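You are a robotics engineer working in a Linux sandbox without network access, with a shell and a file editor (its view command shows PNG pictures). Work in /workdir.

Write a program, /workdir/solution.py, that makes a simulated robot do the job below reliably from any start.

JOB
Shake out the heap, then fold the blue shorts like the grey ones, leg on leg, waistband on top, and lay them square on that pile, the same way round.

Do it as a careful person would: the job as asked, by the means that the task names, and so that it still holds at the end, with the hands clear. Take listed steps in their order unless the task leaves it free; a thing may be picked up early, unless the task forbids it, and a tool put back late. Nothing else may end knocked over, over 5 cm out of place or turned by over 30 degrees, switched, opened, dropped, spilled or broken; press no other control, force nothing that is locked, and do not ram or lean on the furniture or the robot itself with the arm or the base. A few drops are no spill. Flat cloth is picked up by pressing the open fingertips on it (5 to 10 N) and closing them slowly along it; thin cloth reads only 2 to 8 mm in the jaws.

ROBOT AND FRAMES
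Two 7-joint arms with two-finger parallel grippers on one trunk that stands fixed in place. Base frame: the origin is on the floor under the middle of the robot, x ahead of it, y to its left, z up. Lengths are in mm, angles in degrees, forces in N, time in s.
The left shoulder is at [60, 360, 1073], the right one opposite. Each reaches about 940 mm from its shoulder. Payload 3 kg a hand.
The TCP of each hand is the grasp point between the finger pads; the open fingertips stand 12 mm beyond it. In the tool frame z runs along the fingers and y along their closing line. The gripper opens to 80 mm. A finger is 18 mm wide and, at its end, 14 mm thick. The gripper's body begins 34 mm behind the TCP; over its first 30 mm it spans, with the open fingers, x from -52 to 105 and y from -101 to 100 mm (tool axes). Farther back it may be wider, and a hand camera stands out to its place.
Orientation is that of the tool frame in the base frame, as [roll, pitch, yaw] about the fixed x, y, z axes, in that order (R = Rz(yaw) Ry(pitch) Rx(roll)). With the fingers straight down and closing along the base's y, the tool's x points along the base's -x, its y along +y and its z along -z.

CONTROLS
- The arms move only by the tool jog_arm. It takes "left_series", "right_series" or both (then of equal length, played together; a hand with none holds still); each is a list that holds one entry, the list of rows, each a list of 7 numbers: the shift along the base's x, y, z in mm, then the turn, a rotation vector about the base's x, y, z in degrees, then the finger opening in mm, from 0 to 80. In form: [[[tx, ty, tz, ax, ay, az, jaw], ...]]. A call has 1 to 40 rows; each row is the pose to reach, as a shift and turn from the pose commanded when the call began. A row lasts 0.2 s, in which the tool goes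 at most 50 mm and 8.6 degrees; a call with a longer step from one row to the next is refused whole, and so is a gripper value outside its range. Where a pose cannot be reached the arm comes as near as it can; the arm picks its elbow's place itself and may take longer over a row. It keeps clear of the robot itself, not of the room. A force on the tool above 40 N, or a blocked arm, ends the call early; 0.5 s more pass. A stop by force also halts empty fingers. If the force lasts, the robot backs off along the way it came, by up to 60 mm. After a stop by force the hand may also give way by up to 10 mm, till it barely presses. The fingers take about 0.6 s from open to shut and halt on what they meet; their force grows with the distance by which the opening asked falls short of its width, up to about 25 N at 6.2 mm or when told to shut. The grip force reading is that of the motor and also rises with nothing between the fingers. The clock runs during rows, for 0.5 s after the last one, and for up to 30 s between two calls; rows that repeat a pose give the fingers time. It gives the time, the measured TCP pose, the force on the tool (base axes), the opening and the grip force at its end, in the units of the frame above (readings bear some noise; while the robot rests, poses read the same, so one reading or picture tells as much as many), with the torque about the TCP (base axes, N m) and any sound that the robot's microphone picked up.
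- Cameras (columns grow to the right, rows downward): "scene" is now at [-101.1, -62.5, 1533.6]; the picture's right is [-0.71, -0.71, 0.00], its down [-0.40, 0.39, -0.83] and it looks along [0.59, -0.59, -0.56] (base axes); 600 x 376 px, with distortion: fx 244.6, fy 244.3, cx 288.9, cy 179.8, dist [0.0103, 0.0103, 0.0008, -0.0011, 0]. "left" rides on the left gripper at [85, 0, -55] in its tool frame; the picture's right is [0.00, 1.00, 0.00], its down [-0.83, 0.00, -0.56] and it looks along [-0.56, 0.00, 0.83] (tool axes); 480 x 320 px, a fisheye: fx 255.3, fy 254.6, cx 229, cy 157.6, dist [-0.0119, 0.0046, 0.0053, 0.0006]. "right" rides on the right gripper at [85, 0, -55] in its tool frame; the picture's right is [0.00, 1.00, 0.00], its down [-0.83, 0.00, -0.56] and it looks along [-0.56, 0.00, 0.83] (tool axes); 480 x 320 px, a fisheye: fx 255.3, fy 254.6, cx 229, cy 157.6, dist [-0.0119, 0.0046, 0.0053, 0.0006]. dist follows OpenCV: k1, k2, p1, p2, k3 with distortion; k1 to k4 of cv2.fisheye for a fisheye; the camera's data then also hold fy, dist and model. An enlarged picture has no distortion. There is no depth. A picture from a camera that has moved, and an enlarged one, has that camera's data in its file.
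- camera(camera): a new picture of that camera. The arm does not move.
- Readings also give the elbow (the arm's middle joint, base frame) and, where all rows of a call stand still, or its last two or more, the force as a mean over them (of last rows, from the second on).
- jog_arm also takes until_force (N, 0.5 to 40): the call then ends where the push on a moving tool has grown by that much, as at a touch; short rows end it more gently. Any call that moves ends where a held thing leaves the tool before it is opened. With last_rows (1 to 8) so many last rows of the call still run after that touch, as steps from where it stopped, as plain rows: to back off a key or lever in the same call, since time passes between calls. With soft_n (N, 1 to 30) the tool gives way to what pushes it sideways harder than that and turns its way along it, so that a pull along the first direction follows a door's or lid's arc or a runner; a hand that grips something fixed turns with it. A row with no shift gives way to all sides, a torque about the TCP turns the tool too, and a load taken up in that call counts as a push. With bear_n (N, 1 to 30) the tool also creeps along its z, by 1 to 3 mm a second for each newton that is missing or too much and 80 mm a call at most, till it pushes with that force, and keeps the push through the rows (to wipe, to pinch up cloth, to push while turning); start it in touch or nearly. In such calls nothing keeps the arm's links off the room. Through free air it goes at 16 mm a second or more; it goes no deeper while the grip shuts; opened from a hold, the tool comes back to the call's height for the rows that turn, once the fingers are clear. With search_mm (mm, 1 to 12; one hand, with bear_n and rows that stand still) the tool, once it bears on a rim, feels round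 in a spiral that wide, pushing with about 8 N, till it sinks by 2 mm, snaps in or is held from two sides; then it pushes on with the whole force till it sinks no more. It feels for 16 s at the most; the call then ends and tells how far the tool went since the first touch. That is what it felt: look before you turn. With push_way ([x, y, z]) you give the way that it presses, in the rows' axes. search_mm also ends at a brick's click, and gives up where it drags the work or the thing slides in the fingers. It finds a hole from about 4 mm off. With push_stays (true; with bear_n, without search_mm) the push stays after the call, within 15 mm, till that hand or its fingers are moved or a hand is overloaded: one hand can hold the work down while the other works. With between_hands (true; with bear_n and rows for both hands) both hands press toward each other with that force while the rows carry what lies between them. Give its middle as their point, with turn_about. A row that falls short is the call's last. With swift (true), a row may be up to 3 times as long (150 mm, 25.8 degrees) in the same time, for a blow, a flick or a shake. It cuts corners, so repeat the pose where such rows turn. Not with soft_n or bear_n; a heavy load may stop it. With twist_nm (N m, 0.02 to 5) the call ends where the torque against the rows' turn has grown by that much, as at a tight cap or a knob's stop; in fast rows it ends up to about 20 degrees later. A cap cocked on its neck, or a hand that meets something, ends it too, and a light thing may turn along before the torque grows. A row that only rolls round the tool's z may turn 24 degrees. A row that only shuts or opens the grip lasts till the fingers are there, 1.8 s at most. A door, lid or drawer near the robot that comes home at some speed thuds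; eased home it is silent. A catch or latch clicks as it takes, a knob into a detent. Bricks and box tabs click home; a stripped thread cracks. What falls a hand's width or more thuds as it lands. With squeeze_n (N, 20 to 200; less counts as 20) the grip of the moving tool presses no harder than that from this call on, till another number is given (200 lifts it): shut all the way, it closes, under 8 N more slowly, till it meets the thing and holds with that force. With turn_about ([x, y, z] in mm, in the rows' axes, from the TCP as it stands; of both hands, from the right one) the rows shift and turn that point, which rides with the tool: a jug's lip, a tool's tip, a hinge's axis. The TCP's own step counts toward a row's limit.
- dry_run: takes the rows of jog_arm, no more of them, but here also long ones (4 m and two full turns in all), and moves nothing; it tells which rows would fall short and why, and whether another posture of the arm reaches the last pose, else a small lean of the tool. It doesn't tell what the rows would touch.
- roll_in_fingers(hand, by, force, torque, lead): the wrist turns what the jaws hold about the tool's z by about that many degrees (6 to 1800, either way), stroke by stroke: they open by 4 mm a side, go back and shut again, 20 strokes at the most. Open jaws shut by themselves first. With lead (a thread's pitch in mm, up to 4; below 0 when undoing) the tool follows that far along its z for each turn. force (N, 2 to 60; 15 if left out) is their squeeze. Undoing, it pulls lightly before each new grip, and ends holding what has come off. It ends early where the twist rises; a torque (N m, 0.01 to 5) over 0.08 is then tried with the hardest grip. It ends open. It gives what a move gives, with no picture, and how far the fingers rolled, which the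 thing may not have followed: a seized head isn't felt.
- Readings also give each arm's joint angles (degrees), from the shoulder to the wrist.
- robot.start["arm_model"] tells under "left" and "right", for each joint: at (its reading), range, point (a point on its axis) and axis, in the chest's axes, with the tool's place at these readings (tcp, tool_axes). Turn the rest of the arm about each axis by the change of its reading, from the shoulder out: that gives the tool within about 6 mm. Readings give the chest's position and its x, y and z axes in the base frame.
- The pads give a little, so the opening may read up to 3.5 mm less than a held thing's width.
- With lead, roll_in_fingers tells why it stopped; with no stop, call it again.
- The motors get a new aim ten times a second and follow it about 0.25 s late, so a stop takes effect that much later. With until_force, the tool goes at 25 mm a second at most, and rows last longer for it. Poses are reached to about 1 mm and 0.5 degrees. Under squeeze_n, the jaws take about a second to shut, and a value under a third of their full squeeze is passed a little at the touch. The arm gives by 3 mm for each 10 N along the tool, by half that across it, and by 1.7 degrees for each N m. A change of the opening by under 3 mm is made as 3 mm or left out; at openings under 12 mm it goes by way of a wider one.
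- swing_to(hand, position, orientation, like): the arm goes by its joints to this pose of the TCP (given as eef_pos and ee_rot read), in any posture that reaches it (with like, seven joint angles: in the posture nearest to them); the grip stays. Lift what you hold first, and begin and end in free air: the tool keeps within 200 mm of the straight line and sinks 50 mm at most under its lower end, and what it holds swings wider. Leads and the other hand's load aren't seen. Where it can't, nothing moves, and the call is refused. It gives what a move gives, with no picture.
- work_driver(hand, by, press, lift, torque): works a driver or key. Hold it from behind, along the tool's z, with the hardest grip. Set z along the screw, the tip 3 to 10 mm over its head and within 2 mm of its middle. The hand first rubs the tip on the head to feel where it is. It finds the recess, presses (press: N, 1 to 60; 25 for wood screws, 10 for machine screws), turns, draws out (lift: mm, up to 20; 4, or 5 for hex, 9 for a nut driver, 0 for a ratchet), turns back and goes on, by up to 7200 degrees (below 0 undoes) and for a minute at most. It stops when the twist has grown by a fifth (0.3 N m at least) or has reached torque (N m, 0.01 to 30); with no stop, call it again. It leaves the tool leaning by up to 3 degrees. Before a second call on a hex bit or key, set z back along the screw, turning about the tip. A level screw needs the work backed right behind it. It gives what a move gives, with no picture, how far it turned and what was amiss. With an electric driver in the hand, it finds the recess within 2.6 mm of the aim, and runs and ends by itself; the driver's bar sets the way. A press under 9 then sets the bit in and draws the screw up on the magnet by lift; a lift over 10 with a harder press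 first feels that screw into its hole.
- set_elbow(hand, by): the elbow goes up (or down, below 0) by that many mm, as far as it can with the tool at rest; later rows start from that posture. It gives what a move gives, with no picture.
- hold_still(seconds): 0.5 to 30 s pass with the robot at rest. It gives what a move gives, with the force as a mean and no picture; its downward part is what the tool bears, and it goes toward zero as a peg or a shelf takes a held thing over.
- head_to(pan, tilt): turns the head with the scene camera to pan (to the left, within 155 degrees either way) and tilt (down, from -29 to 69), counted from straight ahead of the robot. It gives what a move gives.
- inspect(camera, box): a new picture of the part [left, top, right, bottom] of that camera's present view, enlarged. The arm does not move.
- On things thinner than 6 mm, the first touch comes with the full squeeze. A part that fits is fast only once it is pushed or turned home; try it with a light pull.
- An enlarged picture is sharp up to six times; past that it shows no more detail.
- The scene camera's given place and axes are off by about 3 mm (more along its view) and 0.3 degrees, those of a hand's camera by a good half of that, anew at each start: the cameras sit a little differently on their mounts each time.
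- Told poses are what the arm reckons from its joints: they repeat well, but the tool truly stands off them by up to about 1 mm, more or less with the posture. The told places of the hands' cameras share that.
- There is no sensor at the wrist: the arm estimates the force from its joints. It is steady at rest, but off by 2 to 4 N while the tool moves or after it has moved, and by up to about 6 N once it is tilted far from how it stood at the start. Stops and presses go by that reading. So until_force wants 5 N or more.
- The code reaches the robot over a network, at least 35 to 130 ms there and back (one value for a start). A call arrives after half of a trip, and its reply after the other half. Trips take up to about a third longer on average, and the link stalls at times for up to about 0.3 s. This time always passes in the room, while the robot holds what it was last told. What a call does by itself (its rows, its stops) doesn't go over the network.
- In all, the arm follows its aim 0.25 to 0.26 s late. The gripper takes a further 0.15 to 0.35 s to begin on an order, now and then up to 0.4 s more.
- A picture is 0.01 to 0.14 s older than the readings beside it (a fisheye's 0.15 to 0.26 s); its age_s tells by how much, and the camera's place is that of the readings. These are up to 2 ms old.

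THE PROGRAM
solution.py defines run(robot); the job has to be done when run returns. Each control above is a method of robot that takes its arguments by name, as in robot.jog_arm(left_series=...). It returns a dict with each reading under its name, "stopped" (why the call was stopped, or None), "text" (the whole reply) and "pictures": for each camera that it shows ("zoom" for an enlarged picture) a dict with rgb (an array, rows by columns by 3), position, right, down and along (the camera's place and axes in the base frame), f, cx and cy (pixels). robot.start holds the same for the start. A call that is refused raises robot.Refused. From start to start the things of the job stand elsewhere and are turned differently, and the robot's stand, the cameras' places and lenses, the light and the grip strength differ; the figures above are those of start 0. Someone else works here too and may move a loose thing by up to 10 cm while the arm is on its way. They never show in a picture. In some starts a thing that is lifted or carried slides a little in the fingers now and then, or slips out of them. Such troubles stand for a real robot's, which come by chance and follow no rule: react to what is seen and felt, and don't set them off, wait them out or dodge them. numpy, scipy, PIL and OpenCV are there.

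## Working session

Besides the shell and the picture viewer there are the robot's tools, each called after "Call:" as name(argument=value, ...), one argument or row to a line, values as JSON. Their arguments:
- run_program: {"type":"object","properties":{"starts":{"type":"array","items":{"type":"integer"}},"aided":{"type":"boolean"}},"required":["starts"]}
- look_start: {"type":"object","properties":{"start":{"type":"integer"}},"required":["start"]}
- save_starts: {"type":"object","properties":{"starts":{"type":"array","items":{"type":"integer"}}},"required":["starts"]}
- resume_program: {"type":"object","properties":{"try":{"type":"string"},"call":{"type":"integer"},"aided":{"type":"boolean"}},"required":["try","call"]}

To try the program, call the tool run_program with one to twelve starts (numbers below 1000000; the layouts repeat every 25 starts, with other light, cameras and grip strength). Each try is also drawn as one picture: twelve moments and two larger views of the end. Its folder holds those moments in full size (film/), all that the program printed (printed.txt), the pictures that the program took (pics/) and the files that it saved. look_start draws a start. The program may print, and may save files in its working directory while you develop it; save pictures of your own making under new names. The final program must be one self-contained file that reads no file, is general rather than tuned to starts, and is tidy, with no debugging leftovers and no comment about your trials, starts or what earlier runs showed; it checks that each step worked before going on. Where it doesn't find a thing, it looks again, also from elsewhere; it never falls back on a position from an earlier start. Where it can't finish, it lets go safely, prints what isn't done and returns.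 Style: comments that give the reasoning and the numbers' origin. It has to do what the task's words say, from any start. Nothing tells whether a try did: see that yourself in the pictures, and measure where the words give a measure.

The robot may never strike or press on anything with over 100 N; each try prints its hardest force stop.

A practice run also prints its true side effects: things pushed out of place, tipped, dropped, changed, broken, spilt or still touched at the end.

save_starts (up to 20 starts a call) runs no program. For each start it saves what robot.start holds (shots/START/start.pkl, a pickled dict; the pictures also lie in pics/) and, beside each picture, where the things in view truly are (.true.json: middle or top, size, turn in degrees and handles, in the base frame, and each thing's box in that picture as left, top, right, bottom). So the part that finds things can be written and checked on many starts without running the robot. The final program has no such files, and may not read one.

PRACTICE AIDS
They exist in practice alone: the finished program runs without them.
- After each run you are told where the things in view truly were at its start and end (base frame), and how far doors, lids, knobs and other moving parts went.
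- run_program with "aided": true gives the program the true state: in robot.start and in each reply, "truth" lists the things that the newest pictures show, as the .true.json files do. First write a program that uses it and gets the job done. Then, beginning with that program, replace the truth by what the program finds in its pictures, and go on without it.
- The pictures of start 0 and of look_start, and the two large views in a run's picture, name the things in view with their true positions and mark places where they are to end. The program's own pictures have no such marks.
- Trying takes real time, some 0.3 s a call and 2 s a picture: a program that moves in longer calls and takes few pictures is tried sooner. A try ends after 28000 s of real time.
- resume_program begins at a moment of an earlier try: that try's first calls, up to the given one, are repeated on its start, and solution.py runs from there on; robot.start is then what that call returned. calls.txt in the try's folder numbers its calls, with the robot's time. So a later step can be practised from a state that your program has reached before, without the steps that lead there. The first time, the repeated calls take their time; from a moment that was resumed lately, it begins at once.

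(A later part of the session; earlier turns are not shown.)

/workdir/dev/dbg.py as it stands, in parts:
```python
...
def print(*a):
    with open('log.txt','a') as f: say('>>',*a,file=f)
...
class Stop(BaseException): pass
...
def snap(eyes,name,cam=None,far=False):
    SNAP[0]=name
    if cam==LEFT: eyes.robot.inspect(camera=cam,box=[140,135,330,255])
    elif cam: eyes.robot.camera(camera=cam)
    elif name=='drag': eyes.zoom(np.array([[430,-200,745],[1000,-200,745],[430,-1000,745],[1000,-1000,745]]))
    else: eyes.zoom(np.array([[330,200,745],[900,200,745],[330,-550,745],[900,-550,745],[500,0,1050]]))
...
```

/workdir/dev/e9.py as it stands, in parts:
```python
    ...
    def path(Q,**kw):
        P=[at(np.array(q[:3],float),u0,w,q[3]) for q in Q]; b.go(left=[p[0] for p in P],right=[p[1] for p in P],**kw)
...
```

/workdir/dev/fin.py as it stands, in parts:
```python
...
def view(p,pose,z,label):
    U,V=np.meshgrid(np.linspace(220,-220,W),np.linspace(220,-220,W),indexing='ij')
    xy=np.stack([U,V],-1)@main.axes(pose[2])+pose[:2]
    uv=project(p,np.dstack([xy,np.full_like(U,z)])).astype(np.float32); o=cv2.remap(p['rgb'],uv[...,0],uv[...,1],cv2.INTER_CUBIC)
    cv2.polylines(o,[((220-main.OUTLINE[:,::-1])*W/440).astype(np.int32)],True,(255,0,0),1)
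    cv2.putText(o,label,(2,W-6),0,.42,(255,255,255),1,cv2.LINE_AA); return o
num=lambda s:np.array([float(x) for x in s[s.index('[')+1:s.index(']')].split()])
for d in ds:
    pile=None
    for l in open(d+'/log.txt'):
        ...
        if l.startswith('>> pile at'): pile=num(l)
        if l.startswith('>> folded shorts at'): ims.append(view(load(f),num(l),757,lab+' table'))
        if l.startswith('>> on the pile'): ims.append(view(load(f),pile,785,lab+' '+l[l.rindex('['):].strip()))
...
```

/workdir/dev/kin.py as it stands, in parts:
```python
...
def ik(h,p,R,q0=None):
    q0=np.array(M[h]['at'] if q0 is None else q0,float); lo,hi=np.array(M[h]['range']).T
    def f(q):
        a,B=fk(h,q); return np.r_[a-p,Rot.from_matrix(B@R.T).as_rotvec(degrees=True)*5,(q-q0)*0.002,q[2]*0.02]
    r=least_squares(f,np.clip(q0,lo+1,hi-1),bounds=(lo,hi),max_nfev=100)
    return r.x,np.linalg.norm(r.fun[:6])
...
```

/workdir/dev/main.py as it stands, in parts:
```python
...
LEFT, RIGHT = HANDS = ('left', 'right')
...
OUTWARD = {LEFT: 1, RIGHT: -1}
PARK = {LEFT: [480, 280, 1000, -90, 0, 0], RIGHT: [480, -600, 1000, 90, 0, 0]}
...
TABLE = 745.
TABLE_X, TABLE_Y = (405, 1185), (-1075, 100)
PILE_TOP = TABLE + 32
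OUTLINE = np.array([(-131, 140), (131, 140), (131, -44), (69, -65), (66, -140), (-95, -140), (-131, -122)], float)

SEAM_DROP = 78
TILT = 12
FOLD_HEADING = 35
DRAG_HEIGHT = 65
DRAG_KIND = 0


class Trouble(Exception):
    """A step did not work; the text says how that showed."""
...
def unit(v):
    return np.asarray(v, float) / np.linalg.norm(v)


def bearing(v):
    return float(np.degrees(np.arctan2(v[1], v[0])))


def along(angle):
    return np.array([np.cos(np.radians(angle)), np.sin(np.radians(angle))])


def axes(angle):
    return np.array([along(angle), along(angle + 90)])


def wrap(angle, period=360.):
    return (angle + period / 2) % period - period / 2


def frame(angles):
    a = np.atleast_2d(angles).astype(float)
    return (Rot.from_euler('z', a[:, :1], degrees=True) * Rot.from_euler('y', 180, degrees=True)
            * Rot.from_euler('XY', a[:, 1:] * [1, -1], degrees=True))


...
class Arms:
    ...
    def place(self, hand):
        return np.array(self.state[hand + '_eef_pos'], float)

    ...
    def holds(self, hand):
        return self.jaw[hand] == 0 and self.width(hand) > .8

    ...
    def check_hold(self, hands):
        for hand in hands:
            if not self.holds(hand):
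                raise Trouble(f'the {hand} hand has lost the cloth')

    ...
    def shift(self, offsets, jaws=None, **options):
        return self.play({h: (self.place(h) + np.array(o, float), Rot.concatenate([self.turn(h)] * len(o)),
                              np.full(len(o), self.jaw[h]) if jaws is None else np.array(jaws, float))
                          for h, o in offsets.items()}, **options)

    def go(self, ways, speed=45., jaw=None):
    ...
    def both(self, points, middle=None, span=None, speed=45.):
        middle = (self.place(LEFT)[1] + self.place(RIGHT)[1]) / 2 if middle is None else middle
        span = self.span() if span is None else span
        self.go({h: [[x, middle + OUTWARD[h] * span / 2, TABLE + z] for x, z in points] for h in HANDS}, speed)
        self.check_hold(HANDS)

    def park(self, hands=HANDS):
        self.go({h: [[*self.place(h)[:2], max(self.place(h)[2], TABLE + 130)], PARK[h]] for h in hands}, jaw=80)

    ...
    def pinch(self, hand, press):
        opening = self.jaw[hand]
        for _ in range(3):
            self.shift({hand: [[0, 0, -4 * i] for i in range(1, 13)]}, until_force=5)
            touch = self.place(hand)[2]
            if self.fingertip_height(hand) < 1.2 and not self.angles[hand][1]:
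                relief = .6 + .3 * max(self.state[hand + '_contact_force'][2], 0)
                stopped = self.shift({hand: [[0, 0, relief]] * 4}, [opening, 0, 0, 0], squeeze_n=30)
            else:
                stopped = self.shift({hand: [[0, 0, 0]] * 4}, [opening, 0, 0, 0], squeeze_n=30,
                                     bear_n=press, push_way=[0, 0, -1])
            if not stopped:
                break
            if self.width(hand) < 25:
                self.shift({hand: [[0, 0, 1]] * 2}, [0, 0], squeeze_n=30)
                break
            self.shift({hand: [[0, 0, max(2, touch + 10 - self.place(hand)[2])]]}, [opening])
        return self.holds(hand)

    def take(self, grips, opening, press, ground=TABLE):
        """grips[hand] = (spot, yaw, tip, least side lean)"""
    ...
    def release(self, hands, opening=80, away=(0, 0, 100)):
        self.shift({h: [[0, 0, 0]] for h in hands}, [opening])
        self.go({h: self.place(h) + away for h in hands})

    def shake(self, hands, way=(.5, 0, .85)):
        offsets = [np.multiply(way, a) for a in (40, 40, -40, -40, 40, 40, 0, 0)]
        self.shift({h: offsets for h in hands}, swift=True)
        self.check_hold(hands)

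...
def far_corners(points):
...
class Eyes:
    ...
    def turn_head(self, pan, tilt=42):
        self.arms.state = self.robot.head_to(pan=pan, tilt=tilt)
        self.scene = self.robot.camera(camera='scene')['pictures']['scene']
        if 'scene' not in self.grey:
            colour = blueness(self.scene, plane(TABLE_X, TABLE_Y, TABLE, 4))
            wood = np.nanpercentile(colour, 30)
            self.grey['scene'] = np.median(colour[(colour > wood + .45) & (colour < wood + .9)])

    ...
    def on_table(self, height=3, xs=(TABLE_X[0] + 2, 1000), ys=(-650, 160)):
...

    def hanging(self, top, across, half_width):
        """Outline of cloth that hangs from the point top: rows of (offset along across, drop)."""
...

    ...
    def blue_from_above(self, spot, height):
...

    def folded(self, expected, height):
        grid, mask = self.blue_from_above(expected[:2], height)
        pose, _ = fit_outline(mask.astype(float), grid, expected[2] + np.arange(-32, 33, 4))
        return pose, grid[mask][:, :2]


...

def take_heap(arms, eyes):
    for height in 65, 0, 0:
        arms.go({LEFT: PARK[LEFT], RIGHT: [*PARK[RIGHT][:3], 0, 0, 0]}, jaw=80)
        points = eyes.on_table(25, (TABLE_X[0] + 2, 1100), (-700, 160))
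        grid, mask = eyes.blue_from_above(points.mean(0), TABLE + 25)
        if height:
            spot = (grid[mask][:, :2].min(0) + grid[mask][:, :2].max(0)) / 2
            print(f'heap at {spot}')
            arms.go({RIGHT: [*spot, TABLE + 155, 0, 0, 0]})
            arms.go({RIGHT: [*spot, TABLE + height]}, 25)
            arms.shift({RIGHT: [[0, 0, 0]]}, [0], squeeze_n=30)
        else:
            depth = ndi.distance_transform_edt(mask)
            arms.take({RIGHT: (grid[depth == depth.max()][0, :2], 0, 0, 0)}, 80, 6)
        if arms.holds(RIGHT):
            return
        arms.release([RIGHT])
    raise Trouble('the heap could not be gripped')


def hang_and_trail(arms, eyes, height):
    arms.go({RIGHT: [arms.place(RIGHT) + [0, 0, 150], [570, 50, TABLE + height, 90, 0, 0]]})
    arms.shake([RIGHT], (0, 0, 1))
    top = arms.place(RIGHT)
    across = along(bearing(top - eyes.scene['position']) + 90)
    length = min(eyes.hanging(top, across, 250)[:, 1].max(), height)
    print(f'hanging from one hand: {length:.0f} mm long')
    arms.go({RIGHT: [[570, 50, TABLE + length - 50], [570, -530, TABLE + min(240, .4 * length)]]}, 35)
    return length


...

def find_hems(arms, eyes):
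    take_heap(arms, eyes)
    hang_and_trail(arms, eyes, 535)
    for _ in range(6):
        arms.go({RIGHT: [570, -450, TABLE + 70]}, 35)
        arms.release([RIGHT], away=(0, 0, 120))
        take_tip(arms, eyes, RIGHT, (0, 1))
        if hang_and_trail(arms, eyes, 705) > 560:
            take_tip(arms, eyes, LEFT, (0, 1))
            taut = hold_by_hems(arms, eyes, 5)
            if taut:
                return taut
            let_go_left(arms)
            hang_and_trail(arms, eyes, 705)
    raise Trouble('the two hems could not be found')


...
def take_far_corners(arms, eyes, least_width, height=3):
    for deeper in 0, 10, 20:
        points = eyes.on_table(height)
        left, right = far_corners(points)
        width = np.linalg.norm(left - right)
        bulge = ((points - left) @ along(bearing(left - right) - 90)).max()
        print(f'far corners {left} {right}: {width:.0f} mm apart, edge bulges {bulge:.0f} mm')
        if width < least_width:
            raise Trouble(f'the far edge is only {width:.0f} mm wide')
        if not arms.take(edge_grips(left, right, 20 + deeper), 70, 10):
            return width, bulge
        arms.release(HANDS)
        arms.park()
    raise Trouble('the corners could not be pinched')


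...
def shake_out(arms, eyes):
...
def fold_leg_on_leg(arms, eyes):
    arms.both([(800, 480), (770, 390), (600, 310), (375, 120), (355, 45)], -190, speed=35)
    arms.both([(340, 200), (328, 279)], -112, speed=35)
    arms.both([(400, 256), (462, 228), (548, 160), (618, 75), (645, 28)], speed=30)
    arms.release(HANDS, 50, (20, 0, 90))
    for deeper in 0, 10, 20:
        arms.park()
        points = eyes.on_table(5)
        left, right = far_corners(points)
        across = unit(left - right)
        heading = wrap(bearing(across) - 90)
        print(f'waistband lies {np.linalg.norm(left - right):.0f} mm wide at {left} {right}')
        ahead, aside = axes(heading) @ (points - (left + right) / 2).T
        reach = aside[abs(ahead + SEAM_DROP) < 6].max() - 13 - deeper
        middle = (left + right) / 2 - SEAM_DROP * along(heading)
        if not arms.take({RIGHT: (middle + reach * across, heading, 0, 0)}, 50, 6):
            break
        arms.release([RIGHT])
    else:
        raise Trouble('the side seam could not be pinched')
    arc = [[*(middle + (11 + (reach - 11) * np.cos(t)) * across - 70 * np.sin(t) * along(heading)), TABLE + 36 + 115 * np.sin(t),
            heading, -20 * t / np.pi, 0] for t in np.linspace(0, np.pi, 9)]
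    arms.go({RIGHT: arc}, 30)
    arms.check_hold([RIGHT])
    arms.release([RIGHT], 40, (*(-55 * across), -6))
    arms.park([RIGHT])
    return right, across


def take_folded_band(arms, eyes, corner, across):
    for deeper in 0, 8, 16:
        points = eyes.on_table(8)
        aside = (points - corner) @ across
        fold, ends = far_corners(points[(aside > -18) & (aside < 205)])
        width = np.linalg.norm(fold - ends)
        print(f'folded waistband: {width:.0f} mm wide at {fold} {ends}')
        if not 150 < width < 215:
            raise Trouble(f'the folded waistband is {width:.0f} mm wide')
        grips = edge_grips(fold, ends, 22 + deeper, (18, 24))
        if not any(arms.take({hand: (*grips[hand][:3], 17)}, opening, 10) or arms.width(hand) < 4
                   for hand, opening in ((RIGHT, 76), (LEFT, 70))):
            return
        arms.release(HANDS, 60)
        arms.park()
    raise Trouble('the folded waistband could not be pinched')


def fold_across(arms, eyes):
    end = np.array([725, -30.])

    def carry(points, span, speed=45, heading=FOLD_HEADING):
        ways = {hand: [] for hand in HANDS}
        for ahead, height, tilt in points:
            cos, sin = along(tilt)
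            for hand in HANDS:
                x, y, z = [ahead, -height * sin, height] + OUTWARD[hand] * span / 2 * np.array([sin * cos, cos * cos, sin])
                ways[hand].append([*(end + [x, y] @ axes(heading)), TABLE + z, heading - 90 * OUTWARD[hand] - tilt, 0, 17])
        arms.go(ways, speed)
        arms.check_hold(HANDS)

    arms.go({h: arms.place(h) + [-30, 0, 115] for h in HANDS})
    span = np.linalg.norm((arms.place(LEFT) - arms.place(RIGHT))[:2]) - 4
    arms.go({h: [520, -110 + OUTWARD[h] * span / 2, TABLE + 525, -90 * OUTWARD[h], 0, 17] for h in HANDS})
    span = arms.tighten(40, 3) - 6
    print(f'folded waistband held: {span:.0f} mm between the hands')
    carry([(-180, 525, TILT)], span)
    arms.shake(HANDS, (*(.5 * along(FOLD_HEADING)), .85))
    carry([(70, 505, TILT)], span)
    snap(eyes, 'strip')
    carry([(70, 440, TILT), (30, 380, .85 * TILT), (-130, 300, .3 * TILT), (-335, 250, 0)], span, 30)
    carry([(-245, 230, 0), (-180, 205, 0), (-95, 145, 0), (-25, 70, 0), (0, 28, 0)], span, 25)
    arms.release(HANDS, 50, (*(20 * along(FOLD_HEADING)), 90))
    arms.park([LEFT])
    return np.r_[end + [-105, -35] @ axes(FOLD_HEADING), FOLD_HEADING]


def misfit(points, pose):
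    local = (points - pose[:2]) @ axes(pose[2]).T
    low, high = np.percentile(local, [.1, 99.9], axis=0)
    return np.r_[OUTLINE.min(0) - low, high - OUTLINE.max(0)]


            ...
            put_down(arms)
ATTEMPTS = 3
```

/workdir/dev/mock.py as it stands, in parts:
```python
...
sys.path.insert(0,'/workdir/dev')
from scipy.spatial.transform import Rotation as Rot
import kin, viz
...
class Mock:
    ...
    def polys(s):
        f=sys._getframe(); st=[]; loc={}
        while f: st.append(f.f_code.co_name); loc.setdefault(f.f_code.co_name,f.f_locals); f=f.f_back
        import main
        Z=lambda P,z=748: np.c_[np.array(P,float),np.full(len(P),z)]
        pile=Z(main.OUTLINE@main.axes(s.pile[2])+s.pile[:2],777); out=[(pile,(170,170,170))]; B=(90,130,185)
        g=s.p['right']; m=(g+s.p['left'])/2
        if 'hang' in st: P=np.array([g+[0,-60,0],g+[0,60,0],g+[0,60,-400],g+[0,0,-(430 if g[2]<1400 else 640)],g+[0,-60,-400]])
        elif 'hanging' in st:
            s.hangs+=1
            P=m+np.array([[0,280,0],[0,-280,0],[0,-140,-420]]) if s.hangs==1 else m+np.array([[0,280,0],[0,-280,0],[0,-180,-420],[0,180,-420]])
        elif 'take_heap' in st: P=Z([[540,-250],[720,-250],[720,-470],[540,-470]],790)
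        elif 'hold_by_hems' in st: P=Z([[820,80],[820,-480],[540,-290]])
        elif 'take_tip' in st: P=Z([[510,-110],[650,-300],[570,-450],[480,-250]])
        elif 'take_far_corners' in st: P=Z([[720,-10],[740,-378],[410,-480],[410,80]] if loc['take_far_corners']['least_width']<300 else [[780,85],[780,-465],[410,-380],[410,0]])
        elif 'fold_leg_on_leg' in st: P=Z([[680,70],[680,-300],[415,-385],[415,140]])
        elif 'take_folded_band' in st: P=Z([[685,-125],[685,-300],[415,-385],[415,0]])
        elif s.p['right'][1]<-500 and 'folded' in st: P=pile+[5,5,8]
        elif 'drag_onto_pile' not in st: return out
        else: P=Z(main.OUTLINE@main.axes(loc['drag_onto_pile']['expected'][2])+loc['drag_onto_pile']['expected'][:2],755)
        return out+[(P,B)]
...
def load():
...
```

View /workdir/v1.png

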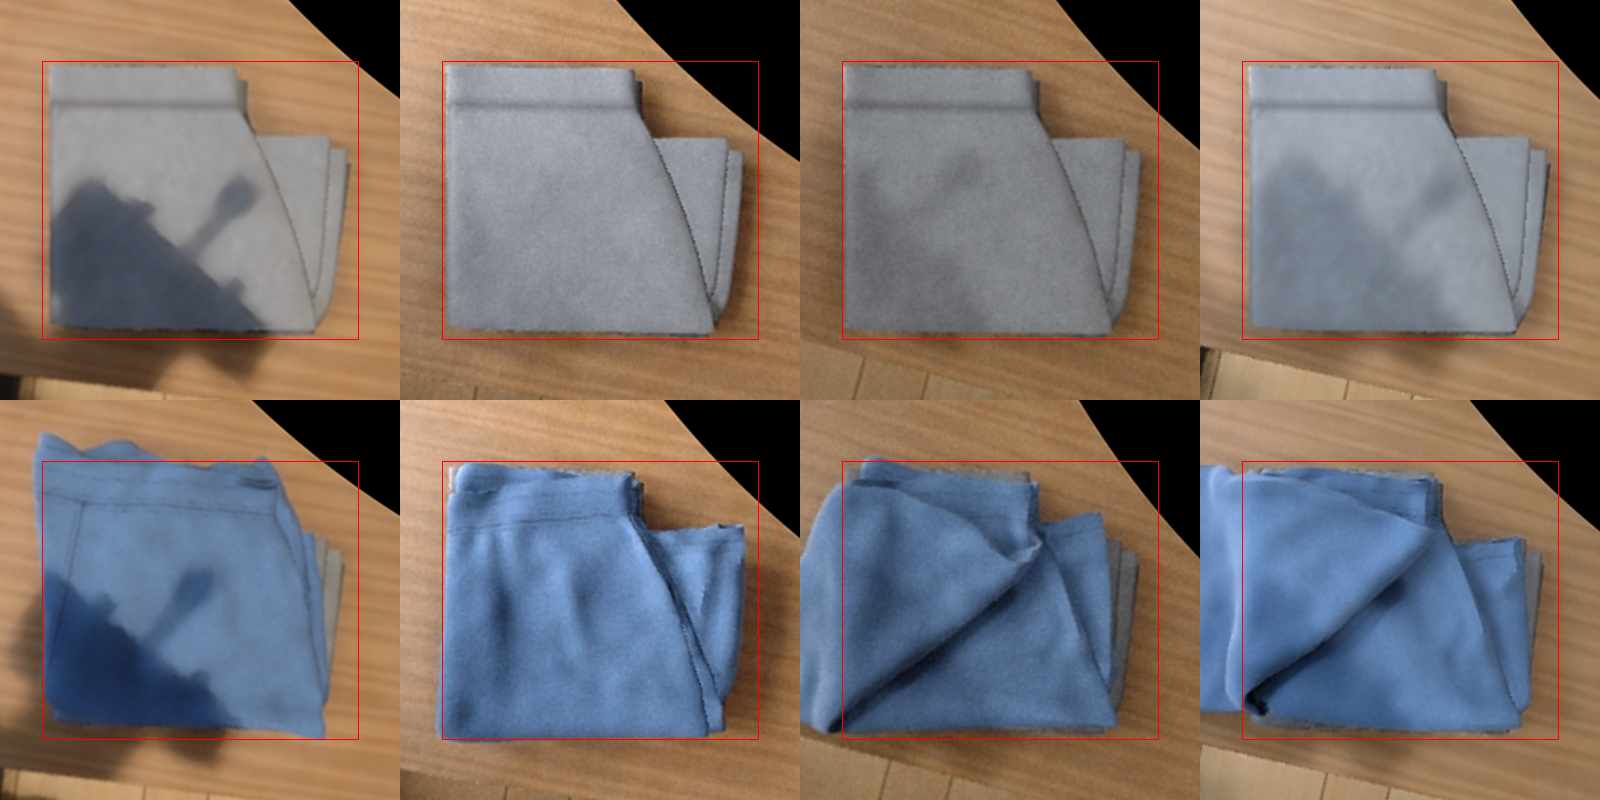

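View /workdir/runs/020_start2/film.png

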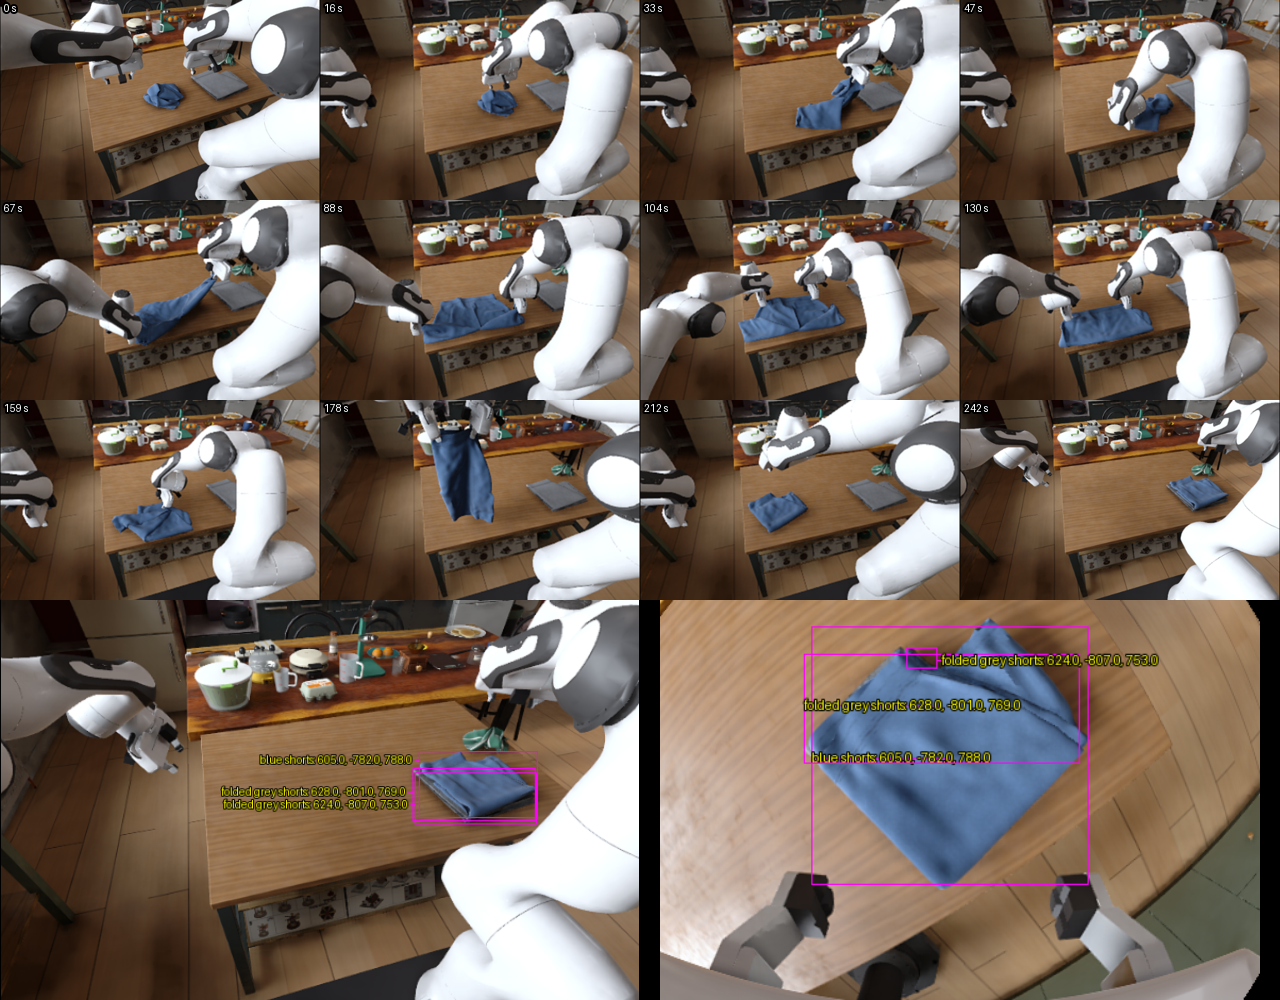

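```bash
cd /workdir; cp dev/main.py dev/main20.py; python3 - <<'EOF'
import sys; sys.path.insert(0,'dev')
import kin, main, numpy as np
for h in ('left','right'):
    o=main.OUTWARD[h]; R=main.frame([-90*o,0,0]).as_matrix()[0]
    print(h,kin.ik(h,np.array([520,(150 if o>0 else -250),1300]),R,[-20*o,10,0,90,0,90,60*o]), main.frame([-90*o,0,0]).as_euler('xyz',degrees=True), kin.M[h]['range'][6])
s=open('dev/main.py').read()
s=s.replace("""SEAM_DROP = 78
TILT = 12
FOLD_HEADING = 35
DRAG_HEIGHT = 65
DRAG_KIND = 0
""","""SEAM_DROP = 78
TILT = 12
SKEW = 0
FOLD_HEADING = 30
ATTEMPTS = 5
""").replace("ATTEMPTS = 3","")
s=s.replace("for i in range(1, 13)]}, until_force=5)","for i in range(1, 17)]}, until_force=5)")
s=s.replace("""        offsets = [np.multiply(way, a) for a in (40, 40, -40, -40, 40, 40, 0, 0)]
""","""        self.go({h: self.place(h) + np.multiply(way, 40) for h in hands})
        offsets = [np.multiply(way, a) for a in (0, -80, -80, 0, 0, -80, -80, -40, -40)]
""")
s=s.replace("[570, 50, TABLE + height, 90, 0, 0]]})","[590, -80, TABLE + height, 90, 0, 0]]})")
s=s.replace("""    arms.go({RIGHT: [[570, 50, TABLE + length - 50], [570, -530,""","""    arms.go({RIGHT: [[570, 50, TABLE + min(length + 20, height)], [570, 50, TABLE + length - 50],
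                     [570, -530,""")
a=s.index("def take_heap"); b=s.index("def hang_and_trail")
s=s[:a]+'''def take_heap(arms, eyes, untouched):
    for grasp in untouched, False, False, False:
        arms.go({LEFT: PARK[LEFT], RIGHT: [*PARK[RIGHT][:3], 0, 0, 0]}, jaw=80)
        grid, mask = eyes.search()
        if grasp:
            spot = (grid[mask][:, :2].min(0) + grid[mask][:, :2].max(0)) / 2
            arms.go({RIGHT: [*spot, TABLE + 155, 0, 0, 0]})
            arms.go({RIGHT: [*spot, TABLE + 65]}, 25)
            arms.shift({RIGHT: [[0, 0, 0]]}, [0], squeeze_n=30)
        else:
            depth = ndi.distance_transform_edt(mask & (grid[..., 0] > TABLE_X[0]) & (grid[..., 1] < TABLE_Y[1]))
            arms.take({RIGHT: (grid[depth == depth.max()][0, :2], 0, 0, 0)}, 80, 8, PILE_TOP)
        if arms.holds(RIGHT):
            return
        arms.release([RIGHT])
    raise Trouble('the heap could not be gripped')


'''+s[b:]
s=s.replace("""    def folded(self, expected, height):""","""    def search(self):
        try:
            spots = [self.on_table(25, (TABLE_X[0] + 2, 1100), (-700, 160)).mean(0)]
        except Trouble:
            spots = []
        for spot in spots + [(620, -760), (620, -300)]:
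            try:
                return self.blue_from_above(spot, TABLE + 25)
            except Trouble:
                continue
        raise Trouble('the blue shorts are nowhere on the table')

    def folded(self, expected, height):""")
s=s.replace("""def find_hems(arms, eyes):
    take_heap(arms, eyes)
""","""def find_hems(arms, eyes):
""")
s=s.replace("""    arms.both([(340, 200), (328, 279)], -112, speed=35)
    arms.both([(400, 256), (462, 228), (548, 160), (618, 75), (645, 28)], speed=30)""","""    arms.both([(335, 200), (320, 310)], -125, speed=35)
    arms.both([(395, 285), (460, 242), (548, 168), (618, 78), (645, 28)], speed=30)""")
s=s.replace("""        left, right = far_corners(points)
        across = unit(left - right)
        heading = wrap(bearing(across) - 90)
        print(f'waistband lies {np.linalg.norm(left - right):.0f} mm wide at {left} {right}')
""","""        left, right = far_corners(points[points[:, 0] > points[:, 0].max() - 45])
        width, across = np.linalg.norm(left - right), unit(left - right)
        heading = wrap(bearing(across) - 90)
        print(f'waistband lies {width:.0f} mm wide at {left} {right}')
        if not 340 < width < 390:
            raise Trouble(f'the waistband lies {width:.0f} mm wide')
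""")
s=s.replace("""    return right, across

""","""    return np.r_[right, heading]


def uncover_band(arms, eyes, corner):
    ahead, aside = axes(corner[2]) @ (eyes.on_table(5) - corner[:2]).T
    edge = ahead[abs(aside - 250) < 8].max(initial=-np.inf)
    print(f'upper leg ends {-edge:.0f} mm short of the waistband')
    if edge > -90:
        grip, goal = corner[:2] + [[edge - 18, 250], [-160, 220]] @ axes(corner[2])
        if not arms.take({LEFT: (grip, corner[2] - 90, 4, 0)}, 60, 8):
            arms.go({LEFT: [[*(.7 * grip + .3 * goal), TABLE + 55], [*goal, TABLE + 45]]}, 30)
        arms.release([LEFT], 50, (-20, 0, 90))
        arms.park([LEFT])

""")
s=s.replace("def take_folded_band(arms, eyes, corner, across):","def take_folded_band(arms, eyes, corner):")
s=s.replace("aside = (points - corner) @ across","aside = (points - corner[:2]) @ along(corner[2] + 90)")
s=s.replace("x, y, z = [ahead, -height * sin, height]","x, y, z = [ahead, -height * sin - SKEW * tilt / TILT, height]")
s=s.replace("    snap(eyes, 'strip')\n","    eyes.hanging((arms.place(LEFT) + arms.place(RIGHT)) / 2, along(FOLD_HEADING + 90), 300)\n")
a=s.index("def misfit"); 
s=s[:a]+'''def overhang(points, pose):
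    local = (points - pose[:2]) @ axes(pose[2]).T
    low, high = np.percentile(local, [.1, 99.9], axis=0)
    return np.array([OUTLINE.min(0) - low, high - OUTLINE.max(0)])


def check_neat(points, pose, most):
    out = overhang(points, pose)
    inner = np.array([(u, v) for u in range(-110, 111, 10) for v in range(-110, 121, 10) if u < 45 or v > -25])
    bare = (cKDTree(points).query(pose[:2] + inner @ axes(pose[2]))[0] > 4).sum()
    text = f'edges out by {out.ravel().round()} mm (near, right, far, left), {bare} cm2 bare'
    print(text)
    if abs(out.sum(0)).max() > 24 or abs(out).max() > most or bare > 6:
        raise Trouble('the shorts do not lie neatly: ' + text)


def drag_onto_pile(arms, eyes, expected):
    pile = eyes.pile()
    pose, points = eyes.folded(expected, TABLE + 10)
    pose[:2] += np.diff(overhang(points, pose), axis=0)[0] / 2 @ axes(pose[2])
    print(f'folded shorts at {pose.round(1)}')
    check_neat(points, pose, 13)
    local = (points - pose[:2]) @ axes(pose[2]).T
    aside = local[local[:, 0] < local[:, 0].min() + 40, 1].min() + 32
    grip = np.array([local[abs(local[:, 1] - aside) < 8, 0].min() + 22, aside])
    if arms.take({RIGHT: (pose[:2] + grip @ axes(pose[2]), pose[2] + 90, 7, 0)}, 80, 10, TABLE + 10):
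        raise Trouble('the folded shorts could not be pinched')
    arm = grip - [-20, 17]
    hitch = np.linalg.norm(arm) + 10300 / np.linalg.norm(arm)
    first, last = pose[2] + bearing(arm), pile[2] + bearing(arm) - 1
    goal = pile[:2] + (grip + [0, -5]) @ axes(pile[2])
    ends = [arms.place(RIGHT)[:2] - hitch * along(first), goal - (hitch + 70) * along(last)]
    length = np.linalg.norm(ends[1] - ends[0])
    curve = CubicHermiteSpline([0, 1], ends, [length * along(first), length * along(last)])
    way = []
    for t in np.linspace(0, 1, 17):
        turn = wrap(bearing(curve(t, 1)) - first)
        way.append([*(curve(t) + hitch * along(first + turn)), TABLE + 62, pose[2] + 90 + turn, 20, 0])
    arms.go({RIGHT: way + [[*goal, PILE_TOP + 28]]}, 20)
    arms.check_hold([RIGHT])
    arms.release([RIGHT], 60, (*(25 * along(last)), 110))
    pose, points = eyes.folded(pile, PILE_TOP + 8)
    print(f'on the pile: off by {(pose - pile).round(1)}, edges out by {overhang(points, pile).ravel().round()}')
    check_neat(points, pile, 20)


def put_down(arms):
    if all(arms.holds(h) for h in HANDS):
        arms.shift({LEFT: [[0, 0, 0]]}, [80])
    for hand in sorted(HANDS, key=arms.holds):
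        if arms.holds(hand):
            arms.go({hand: [arms.place(hand) + [0, 0, 100], [560, -100, TABLE + 680, -90 * OUTWARD[hand], 0, 0],
                            [640, -140, TABLE + 500], [640, -200, TABLE + 110]]})
            arms.release([hand])
        arms.park([hand])


def run(robot):
    arms = Arms(robot)
    eyes = Eyes(robot, arms)
    eyes.turn_head(-15)
    for attempt in range(ATTEMPTS):
        try:
            take_heap(arms, eyes, attempt == 0)
            shake_out(arms, eyes)
            corner = fold_leg_on_leg(arms, eyes)
            uncover_band(arms, eyes, corner)
            take_folded_band(arms, eyes, corner)
            drag_onto_pile(arms, eyes, fold_across(arms, eyes))
            return
        except (Trouble, robot.Refused) as trouble:
            print('trouble:', trouble)
            put_down(arms)
'''
s=s.replace("from scipy.spatial.transform import","from scipy.spatial import cKDTree\nfrom scipy.spatial.transform import")
open('dev/main.py','w').write(s)
m=open('dev/mock.py').read()
m=m.replace("elif 'take_folded_band' in st:","elif 'uncover_band' in st: P=Z([[685,-125],[685,-300],[415,-385],[415,-125],[650,80],[640,-120]])\n        elif 'take_folded_band' in st:")
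m=m.replace("elif 'hanging' in st:","elif 'hanging' in st and 'fold_across' in st: P=np.array([g,s.p['left'],s.p['left']-[0,0,450],g-[0,0,450]])\n        elif 'hanging' in st:").replace("if 'hang' in st:","if 'hang_and_trail' in st:").replace("d<190","d<178")
open('dev/mock.py','w').write(m)
f=open('dev/fin.py').read()
f=f.replace("ims.append(view(load(f),num(l),757,lab+' table'))","pend=(load(f),num(l),757)\n        if l.startswith('>> edges out') and pend: ims.append(view(*pend,lab+' T'+l[15:l.index(']')+1])); pend=None").replace("    pile=None","    pile=pend=None")
open('dev/fin.py','w').write(f)
EOF
cat > dev/v21.py <<'EOF'
def variant(k):
    k%=12
    return dict(TILT=[9,13][k%2],SKEW=[0,12][k//2%2])
def gate(tag,m,t):
    if tag=='take_heap' and t>100: raise Stop('restart')
    if tag in('hold_by_hems','hang_and_trail') and t>175: raise Stop('slow')
EOF
cat dev/main.py dev/dbg.py dev/v21.py > solution.py; rm -f /tmp/mock/*; python3 dev/mock.py 0 1 2; grep ">> " /tmp/mock/log.txt | head -24
```

```text
left (array([ 2.41391722e+01, -7.48847314e+00,  3.53239369e-01,  9.33597144e+01,
        4.90258715e-02,  9.41248912e+01, -6.55045763e+01]), np.float64(0.00011043061353816523)) [[180.   0.  90.]] [-209.0, 119.0]
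right (array([ 1.35893604e+01, -1.33754488e+01, -1.07925917e-01,  9.96134975e+01,
       -2.78105450e-02,  9.37501361e+01, -7.65282441e+01]), np.float64(3.59228745470542e-05)) [[-180.    0.  -90.]] [-209.0, 119.0]
t 273.6 ['on the pile: off by [4.2 4.8 0. ], edges out by [-4. -4.  5.  5.]']
total 273.6000000000002 120
t 276.4 ['on the pile: off by [4.2 4.8 0. ], edges out by [-4. -4.  5.  5.]', 'on the pile: off by [4.5 5.  0.1], edges out by [-5. -6.  4.  4.]']
total 276.4000000000002 122
t 273.6 ['on the pile: off by [4.2 4.8 0. ], edges out by [-4. -4.  5.  5.]', 'on the pile: off by [4.5 5.  0.1], edges out by [-5. -6.  4.  4.]', 'on the pile: off by [4.4 4.5 0. ], edges out by [-5. -4.  6.  3.]']
total 273.60000000000014 120
>> variant 0 {'TILT': 9, 'SKEW': 0}
>> hanging from one hand: 429 mm long
>> hanging from one hand: 627 mm long
>> two corners held: 562 mm apart, hanging 414 mm deep, 135 mm wide at the bottom, lowest -133 mm off the middle
>> two corners held: 612 mm apart, hanging 420 mm deep, 405 mm wide at the bottom, lowest 1 mm off the middle
>> far corners [719. -12.] [ 741. -374.]: 363 mm apart, edge bulges 3 mm
>> waistband held: 350 mm between the hands
>> waistband lies 366 mm wide at [677.  70.] [ 679. -296.]
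>> upper leg ends 35 mm short of the waistband
>> folded waistband: 170 mm wide at [ 679. -124.] [ 681. -294.]
>> folded waistband held: 138 mm between the hands
>> pile at [ 620.4 -709.9    6. ], contrast 0.87
>> folded shorts at [ 651.7 -111.6   30. ]
>> edges out by [-0.  0. -0.  0.] mm (near, right, far, left), 0 cm2 bare
>> on the pile: off by [4.2 4.8 0. ], edges out by [-4. -4.  5.  5.]
>> edges out by [-4. -4.  5.  5.] mm (near, right, far, left), 0 cm2 bare
>> variant 1 {'TILT': 13, 'SKEW': 0}
>> hanging from one hand: 429 mm long
>> hanging from one hand: 624 mm long
>> two corners held: 562 mm apart, hanging 414 mm deep, 135 mm wide at the bottom, lowest -134 mm off the middle
>> two corners held: 612 mm apart, hanging 420 mm deep, 402 mm wide at the bottom, lowest 1 mm off the middle
>> far corners [721. -12.] [ 741. -376.]: 365 mm apart, edge bulges 2 mm
>> waistband held: 350 mm between the hands
>> waistband lies 364 mm wide at [679.  68.] [ 679. -296.]
```

Call:
run_program(
  starts=[12,13,14,15,16,17,18,19,20,21,22,23],
  aided=true,
)

```text
start 12: the program ran to its end; ended at 191 s after 83 calls; force stops 0; side effects: wash shorts is still touched; picture: runs/021_start12/film.png
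truly, at the start (base frame, mm): blue shorts middle [632.0, -355.0, 778.0], its own corners (two of the hem, then the upper outer ends) [[583.0, -344.0, 746.0], [589.0, -461.0, 746.0], [697.0, -476.0, 748.0], [724.0, -326.0, 748.0]], the middle of its top edge [652.0, -431.0, 746.0], 18% lying open; folded grey shorts middle [612.0, -820.0, 769.0], turned -89.0 degrees
truly, at the end (base frame, mm): blue shorts middle [539.0, -266.0, 759.0], its own corners (two of the hem, then the upper outer ends) [[471.0, -65.0, 746.0], [545.0, -419.0, 757.0], [663.0, -233.0, 746.0], [505.0, -6.0, 761.0]], the middle of its top edge [587.0, -133.0, 771.0], 37% lying open; pillar board middle [730.0, -88.0, 414.0], turned -90.0 degrees
t 190.8 ['STOP slow']

start 13: the program ran to its end; ended at 238 s after 102 calls; force stops 0; side effects: none; picture: runs/021_start13/film.png
truly, at the start (base frame, mm): blue shorts middle [632.0, -355.0, 778.0], its own corners (two of the hem, then the upper outer ends) [[583.0, -344.0, 746.0], [589.0, -461.0, 746.0], [697.0, -476.0, 748.0], [724.0, -326.0, 748.0]], the middle of its top edge [652.0, -431.0, 746.0], 18% lying open
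truly, at the end (base frame, mm): blue shorts middle [618.0, -843.0, 788.0], its own corners (two of the hem, then the upper outer ends) [[700.0, -970.0, 806.0], [695.0, -958.0, 778.0], [736.0, -945.0, 793.0], [755.0, -910.0, 788.0]], the middle of its top edge [780.0, -773.0, 785.0], 28% lying open; folded grey shorts middle [625.0, -860.0, 769.0], turned -92.0 degrees; folded grey shorts middle [619.0, -865.0, 753.0], turned -95.0 degrees
t 237.6 ['on the pile: off by [ 5.   0.3 -1. ], edges out by [-3. -2. 15.  1.']

start 14: the program ran to its end; ended at 186 s after 83 calls; force stops 0; side effects: wash shorts is still touched; picture: runs/021_start14/film.png
truly, at the start (base frame, mm): blue shorts middle [632.0, -355.0, 778.0], its own corners (two of the hem, then the upper outer ends) [[583.0, -344.0, 746.0], [589.0, -461.0, 746.0], [697.0, -476.0, 748.0], [724.0, -326.0, 748.0]], the middle of its top edge [652.0, -431.0, 746.0], 18% lying open
truly, at the end (base frame, mm): blue shorts middle [586.0, -258.0, 762.0], its own corners (two of the hem, then the upper outer ends) [[730.0, -124.0, 747.0], [558.0, -408.0, 771.0], [408.0, -326.0, 755.0], [558.0, -36.0, 746.0]], the middle of its top edge [497.0, -150.0, 749.0], 37% lying open; pillar board middle [730.0, -88.0, 414.0], turned -90.0 degrees
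t 186.3 ['STOP slow']

start 15: the program ran to its end; ended at 258 s after 109 calls; force stops 0; side effects: none; picture: runs/021_start15/film.png
truly, at the start (base frame, mm): blue shorts middle [632.0, -355.0, 778.0], its own corners (two of the hem, then the upper outer ends) [[583.0, -344.0, 746.0], [589.0, -461.0, 746.0], [697.0, -476.0, 748.0], [724.0, -326.0, 748.0]], the middle of its top edge [652.0, -431.0, 746.0], 18% lying open; folded grey shorts middle [603.0, -800.0, 769.0], turned -87.0 degrees; folded grey shorts middle [598.0, -806.0, 753.0], turned -90.0 degrees
truly, at the end (base frame, mm): blue shorts middle [586.0, -796.0, 788.0], its own corners (two of the hem, then the upper outer ends) [[660.0, -938.0, 779.0], [641.0, -909.0, 790.0], [690.0, -900.0, 800.0], [725.0, -867.0, 785.0]], the middle of its top edge [741.0, -724.0, 786.0], 28% lying open; folded grey shorts middle [602.0, -800.0, 769.0], turned -87.0 degrees; folded grey shorts middle [597.0, -807.0, 753.0], turned -90.0 degrees
t 257.6 ['on the pile: off by [ -1.  -14.7  -6.1], edges out by [10. 15. 10.', 'trouble: the shorts do not lie neatly: edges out by [10. 15. 10.  1', 'STOP restart']

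start 16: the program ran to its end; ended at 193 s after 83 calls; force stops 0; side effects: wash shorts is still touched; picture: runs/021_start16/film.png
truly, at the start (base frame, mm): blue shorts middle [632.0, -355.0, 778.0], its own corners (two of the hem, then the upper outer ends) [[583.0, -344.0, 746.0], [589.0, -461.0, 746.0], [697.0, -476.0, 748.0], [724.0, -326.0, 748.0]], the middle of its top edge [652.0, -431.0, 746.0], 18% lying open; folded grey shorts middle [603.0, -739.0, 769.0], turned -91.0 degrees; folded grey shorts middle [598.0, -745.0, 753.0], turned -94.0 degrees
truly, at the end (base frame, mm): blue shorts middle [600.0, -267.0, 756.0], its own corners (two of the hem, then the upper outer ends) [[704.0, -11.0, 760.0], [598.0, -404.0, 781.0], [367.0, -290.0, 728.0], [596.0, -17.0, 753.0]], the middle of its top edge [481.0, -154.0, 747.0], 54% lying open
t 192.8 ['STOP slow']

start 17: the program ran to its end; ended at 176 s after 76 calls; force stops 0; side effects: wash shorts is still touched; picture: runs/021_start17/film.png
truly, at the start (base frame, mm): blue shorts middle [632.0, -355.0, 778.0], its own corners (two of the hem, then the upper outer ends) [[583.0, -344.0, 746.0], [589.0, -461.0, 746.0], [697.0, -476.0, 748.0], [724.0, -326.0, 748.0]], the middle of its top edge [652.0, -431.0, 746.0], 18% lying open; folded grey shorts middle [669.0, -692.0, 769.0], turned -79.0 degrees; folded grey shorts middle [665.0, -699.0, 753.0], turned -82.0 degrees
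truly, at the end (base frame, mm): blue shorts middle [483.0, -220.0, 1056.0], its own corners (two of the hem, then the upper outer ends) [[488.0, 116.0, 1202.0], [490.0, -509.0, 1224.0], [524.0, -353.0, 839.0], [503.0, -106.0, 845.0]], the middle of its top edge [430.0, -235.0, 864.0], 17% lying open
t 175.5 ['STOP slow']

start 18: the program ran to its end; ended at 191 s after 83 calls; force stops 0; side effects: wash shorts is still touched; picture: runs/021_start18/film.png
truly, at the start (base frame, mm): blue shorts middle [632.0, -355.0, 778.0], its own corners (two of the hem, then the upper outer ends) [[583.0, -344.0, 746.0], [589.0, -461.0, 746.0], [697.0, -476.0, 748.0], [724.0, -326.0, 748.0]], the middle of its top edge [652.0, -431.0, 746.0], 18% lying open
truly, at the end (base frame, mm): blue shorts middle [568.0, -249.0, 759.0], its own corners (two of the hem, then the upper outer ends) [[644.0, 14.0, 746.0], [599.0, -427.0, 760.0], [477.0, -206.0, 773.0], [558.0, -10.0, 755.0]], the middle of its top edge [433.0, -150.0, 747.0], 41% lying open; pillar board middle [730.0, -88.0, 414.0], turned -90.0 degrees
t 190.6 ['STOP slow']

start 19: the program ran to its end; ended at 261 s after 106 calls; force stops 0; side effects: none; picture: runs/021_start19/film.png
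truly, at the start (base frame, mm): blue shorts middle [632.0, -355.0, 778.0], its own corners (two of the hem, then the upper outer ends) [[583.0, -344.0, 746.0], [589.0, -461.0, 746.0], [697.0, -476.0, 748.0], [724.0, -326.0, 748.0]], the middle of its top edge [652.0, -431.0, 746.0], 18% lying open; folded grey shorts middle [576.0, -721.0, 769.0], turned -87.0 degrees; folded grey shorts middle [570.0, -728.0, 753.0], turned -90.0 degrees
truly, at the end (base frame, mm): blue shorts middle [569.0, -704.0, 788.0], its own corners (two of the hem, then the upper outer ends) [[672.0, -834.0, 790.0], [667.0, -808.0, 782.0], [689.0, -790.0, 805.0], [716.0, -754.0, 785.0]], the middle of its top edge [721.0, -607.0, 789.0], 29% lying open; folded grey shorts middle [576.0, -722.0, 769.0], turned -87.0 degrees; folded grey shorts middle [570.0, -728.0, 753.0], turned -90.0 degrees
t 261.0 ['on the pile: off by [5.2 5.3 3.4], edges out by [-0. -2. 14.  8.]']

start 20: the program ran to its end; ended at 197 s after 83 calls; force stops 0; side effects: wash shorts is still touched; picture: runs/021_start20/film.png
truly, at the start (base frame, mm): blue shorts middle [632.0, -355.0, 778.0], its own corners (two of the hem, then the upper outer ends) [[583.0, -344.0, 746.0], [589.0, -461.0, 746.0], [697.0, -476.0, 748.0], [724.0, -326.0, 748.0]], the middle of its top edge [652.0, -431.0, 746.0], 18% lying open
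truly, at the end (base frame, mm): blue shorts middle [588.0, -251.0, 761.0], its own corners (two of the hem, then the upper outer ends) [[592.0, 79.0, 766.0], [594.0, -408.0, 783.0], [473.0, -311.0, 762.0], [526.0, -59.0, 757.0]], the middle of its top edge [508.0, -241.0, 747.0], 33% lying open; pillar board middle [730.0, -88.0, 414.0], turned -90.0 degrees
t 196.9 ['STOP slow']

start 21: the program ran to its end; ended at 256 s after 109 calls; force stops 0; side effects: none; picture: runs/021_start21/film.png
truly, at the start (base frame, mm): blue shorts middle [632.0, -355.0, 778.0], its own corners (two of the hem, then the upper outer ends) [[583.0, -344.0, 746.0], [589.0, -461.0, 746.0], [697.0, -476.0, 748.0], [724.0, -326.0, 748.0]], the middle of its top edge [652.0, -431.0, 746.0], 18% lying open; folded grey shorts middle [634.0, -696.0, 769.0], turned -87.0 degrees; folded grey shorts middle [629.0, -702.0, 753.0], turned -90.0 degrees
truly, at the end (base frame, mm): blue shorts middle [618.0, -679.0, 788.0], its own corners (two of the hem, then the upper outer ends) [[703.0, -821.0, 794.0], [721.0, -736.0, 786.0], [726.0, -773.0, 814.0], [755.0, -745.0, 785.0]], the middle of its top edge [774.0, -601.0, 785.0], 30% lying open; folded grey shorts middle [634.0, -696.0, 769.0], turned -87.0 degrees; folded grey shorts middle [629.0, -702.0, 753.0], turned -90.0 degrees
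t 255.7 ['on the pile: off by [ 2.7 -8.9 -1.8], edges out by [-1.  8. 12. 17.', 'trouble: the shorts do not lie neatly: edges out by [-1.  8. 12. 17', 'STOP restart']

start 22: the program ran to its end; ended at 176 s after 73 calls; force stops 0; side effects: wash shorts is still touched; picture: runs/021_start22/film.png
truly, at the start (base frame, mm): blue shorts middle [632.0, -355.0, 778.0], its own corners (two of the hem, then the upper outer ends) [[583.0, -344.0, 746.0], [589.0, -461.0, 746.0], [697.0, -476.0, 748.0], [724.0, -326.0, 748.0]], the middle of its top edge [652.0, -431.0, 746.0], 18% lying open
truly, at the end (base frame, mm): blue shorts middle [575.0, -130.0, 1101.0], its own corners (two of the hem, then the upper outer ends) [[469.0, -125.0, 822.0], [591.0, -65.0, 1487.0], [556.0, -179.0, 1060.0], [575.0, -159.0, 851.0]], the middle of its top edge [670.0, -153.0, 977.0], 11% lying open
t 175.9 ['STOP slow']

start 23: the program ran to its end; ended at 265 s after 115 calls; force stops 0; side effects: none; picture: runs/021_start23/film.png
truly, at the start (base frame, mm): blue shorts middle [632.0, -355.0, 778.0], its own corners (two of the hem, then the upper outer ends) [[583.0, -344.0, 746.0], [589.0, -461.0, 746.0], [697.0, -476.0, 748.0], [724.0, -326.0, 748.0]], the middle of its top edge [652.0, -431.0, 746.0], 18% lying open
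truly, at the end (base frame, mm): blue shorts middle [579.0, -822.0, 787.0], its own corners (two of the hem, then the upper outer ends) [[645.0, -982.0, 784.0], [666.0, -921.0, 791.0], [681.0, -920.0, 804.0], [724.0, -875.0, 786.0]], the middle of its top edge [743.0, -747.0, 790.0], 30% lying open; folded grey shorts middle [596.0, -839.0, 769.0], turned -91.0 degrees; folded grey shorts middle [591.0, -845.0, 753.0], turned -93.0 degrees
t 264.6 ['on the pile: off by [ -4.2 -12.7  -3.3], edges out by [ 7. 16. 15.']
```

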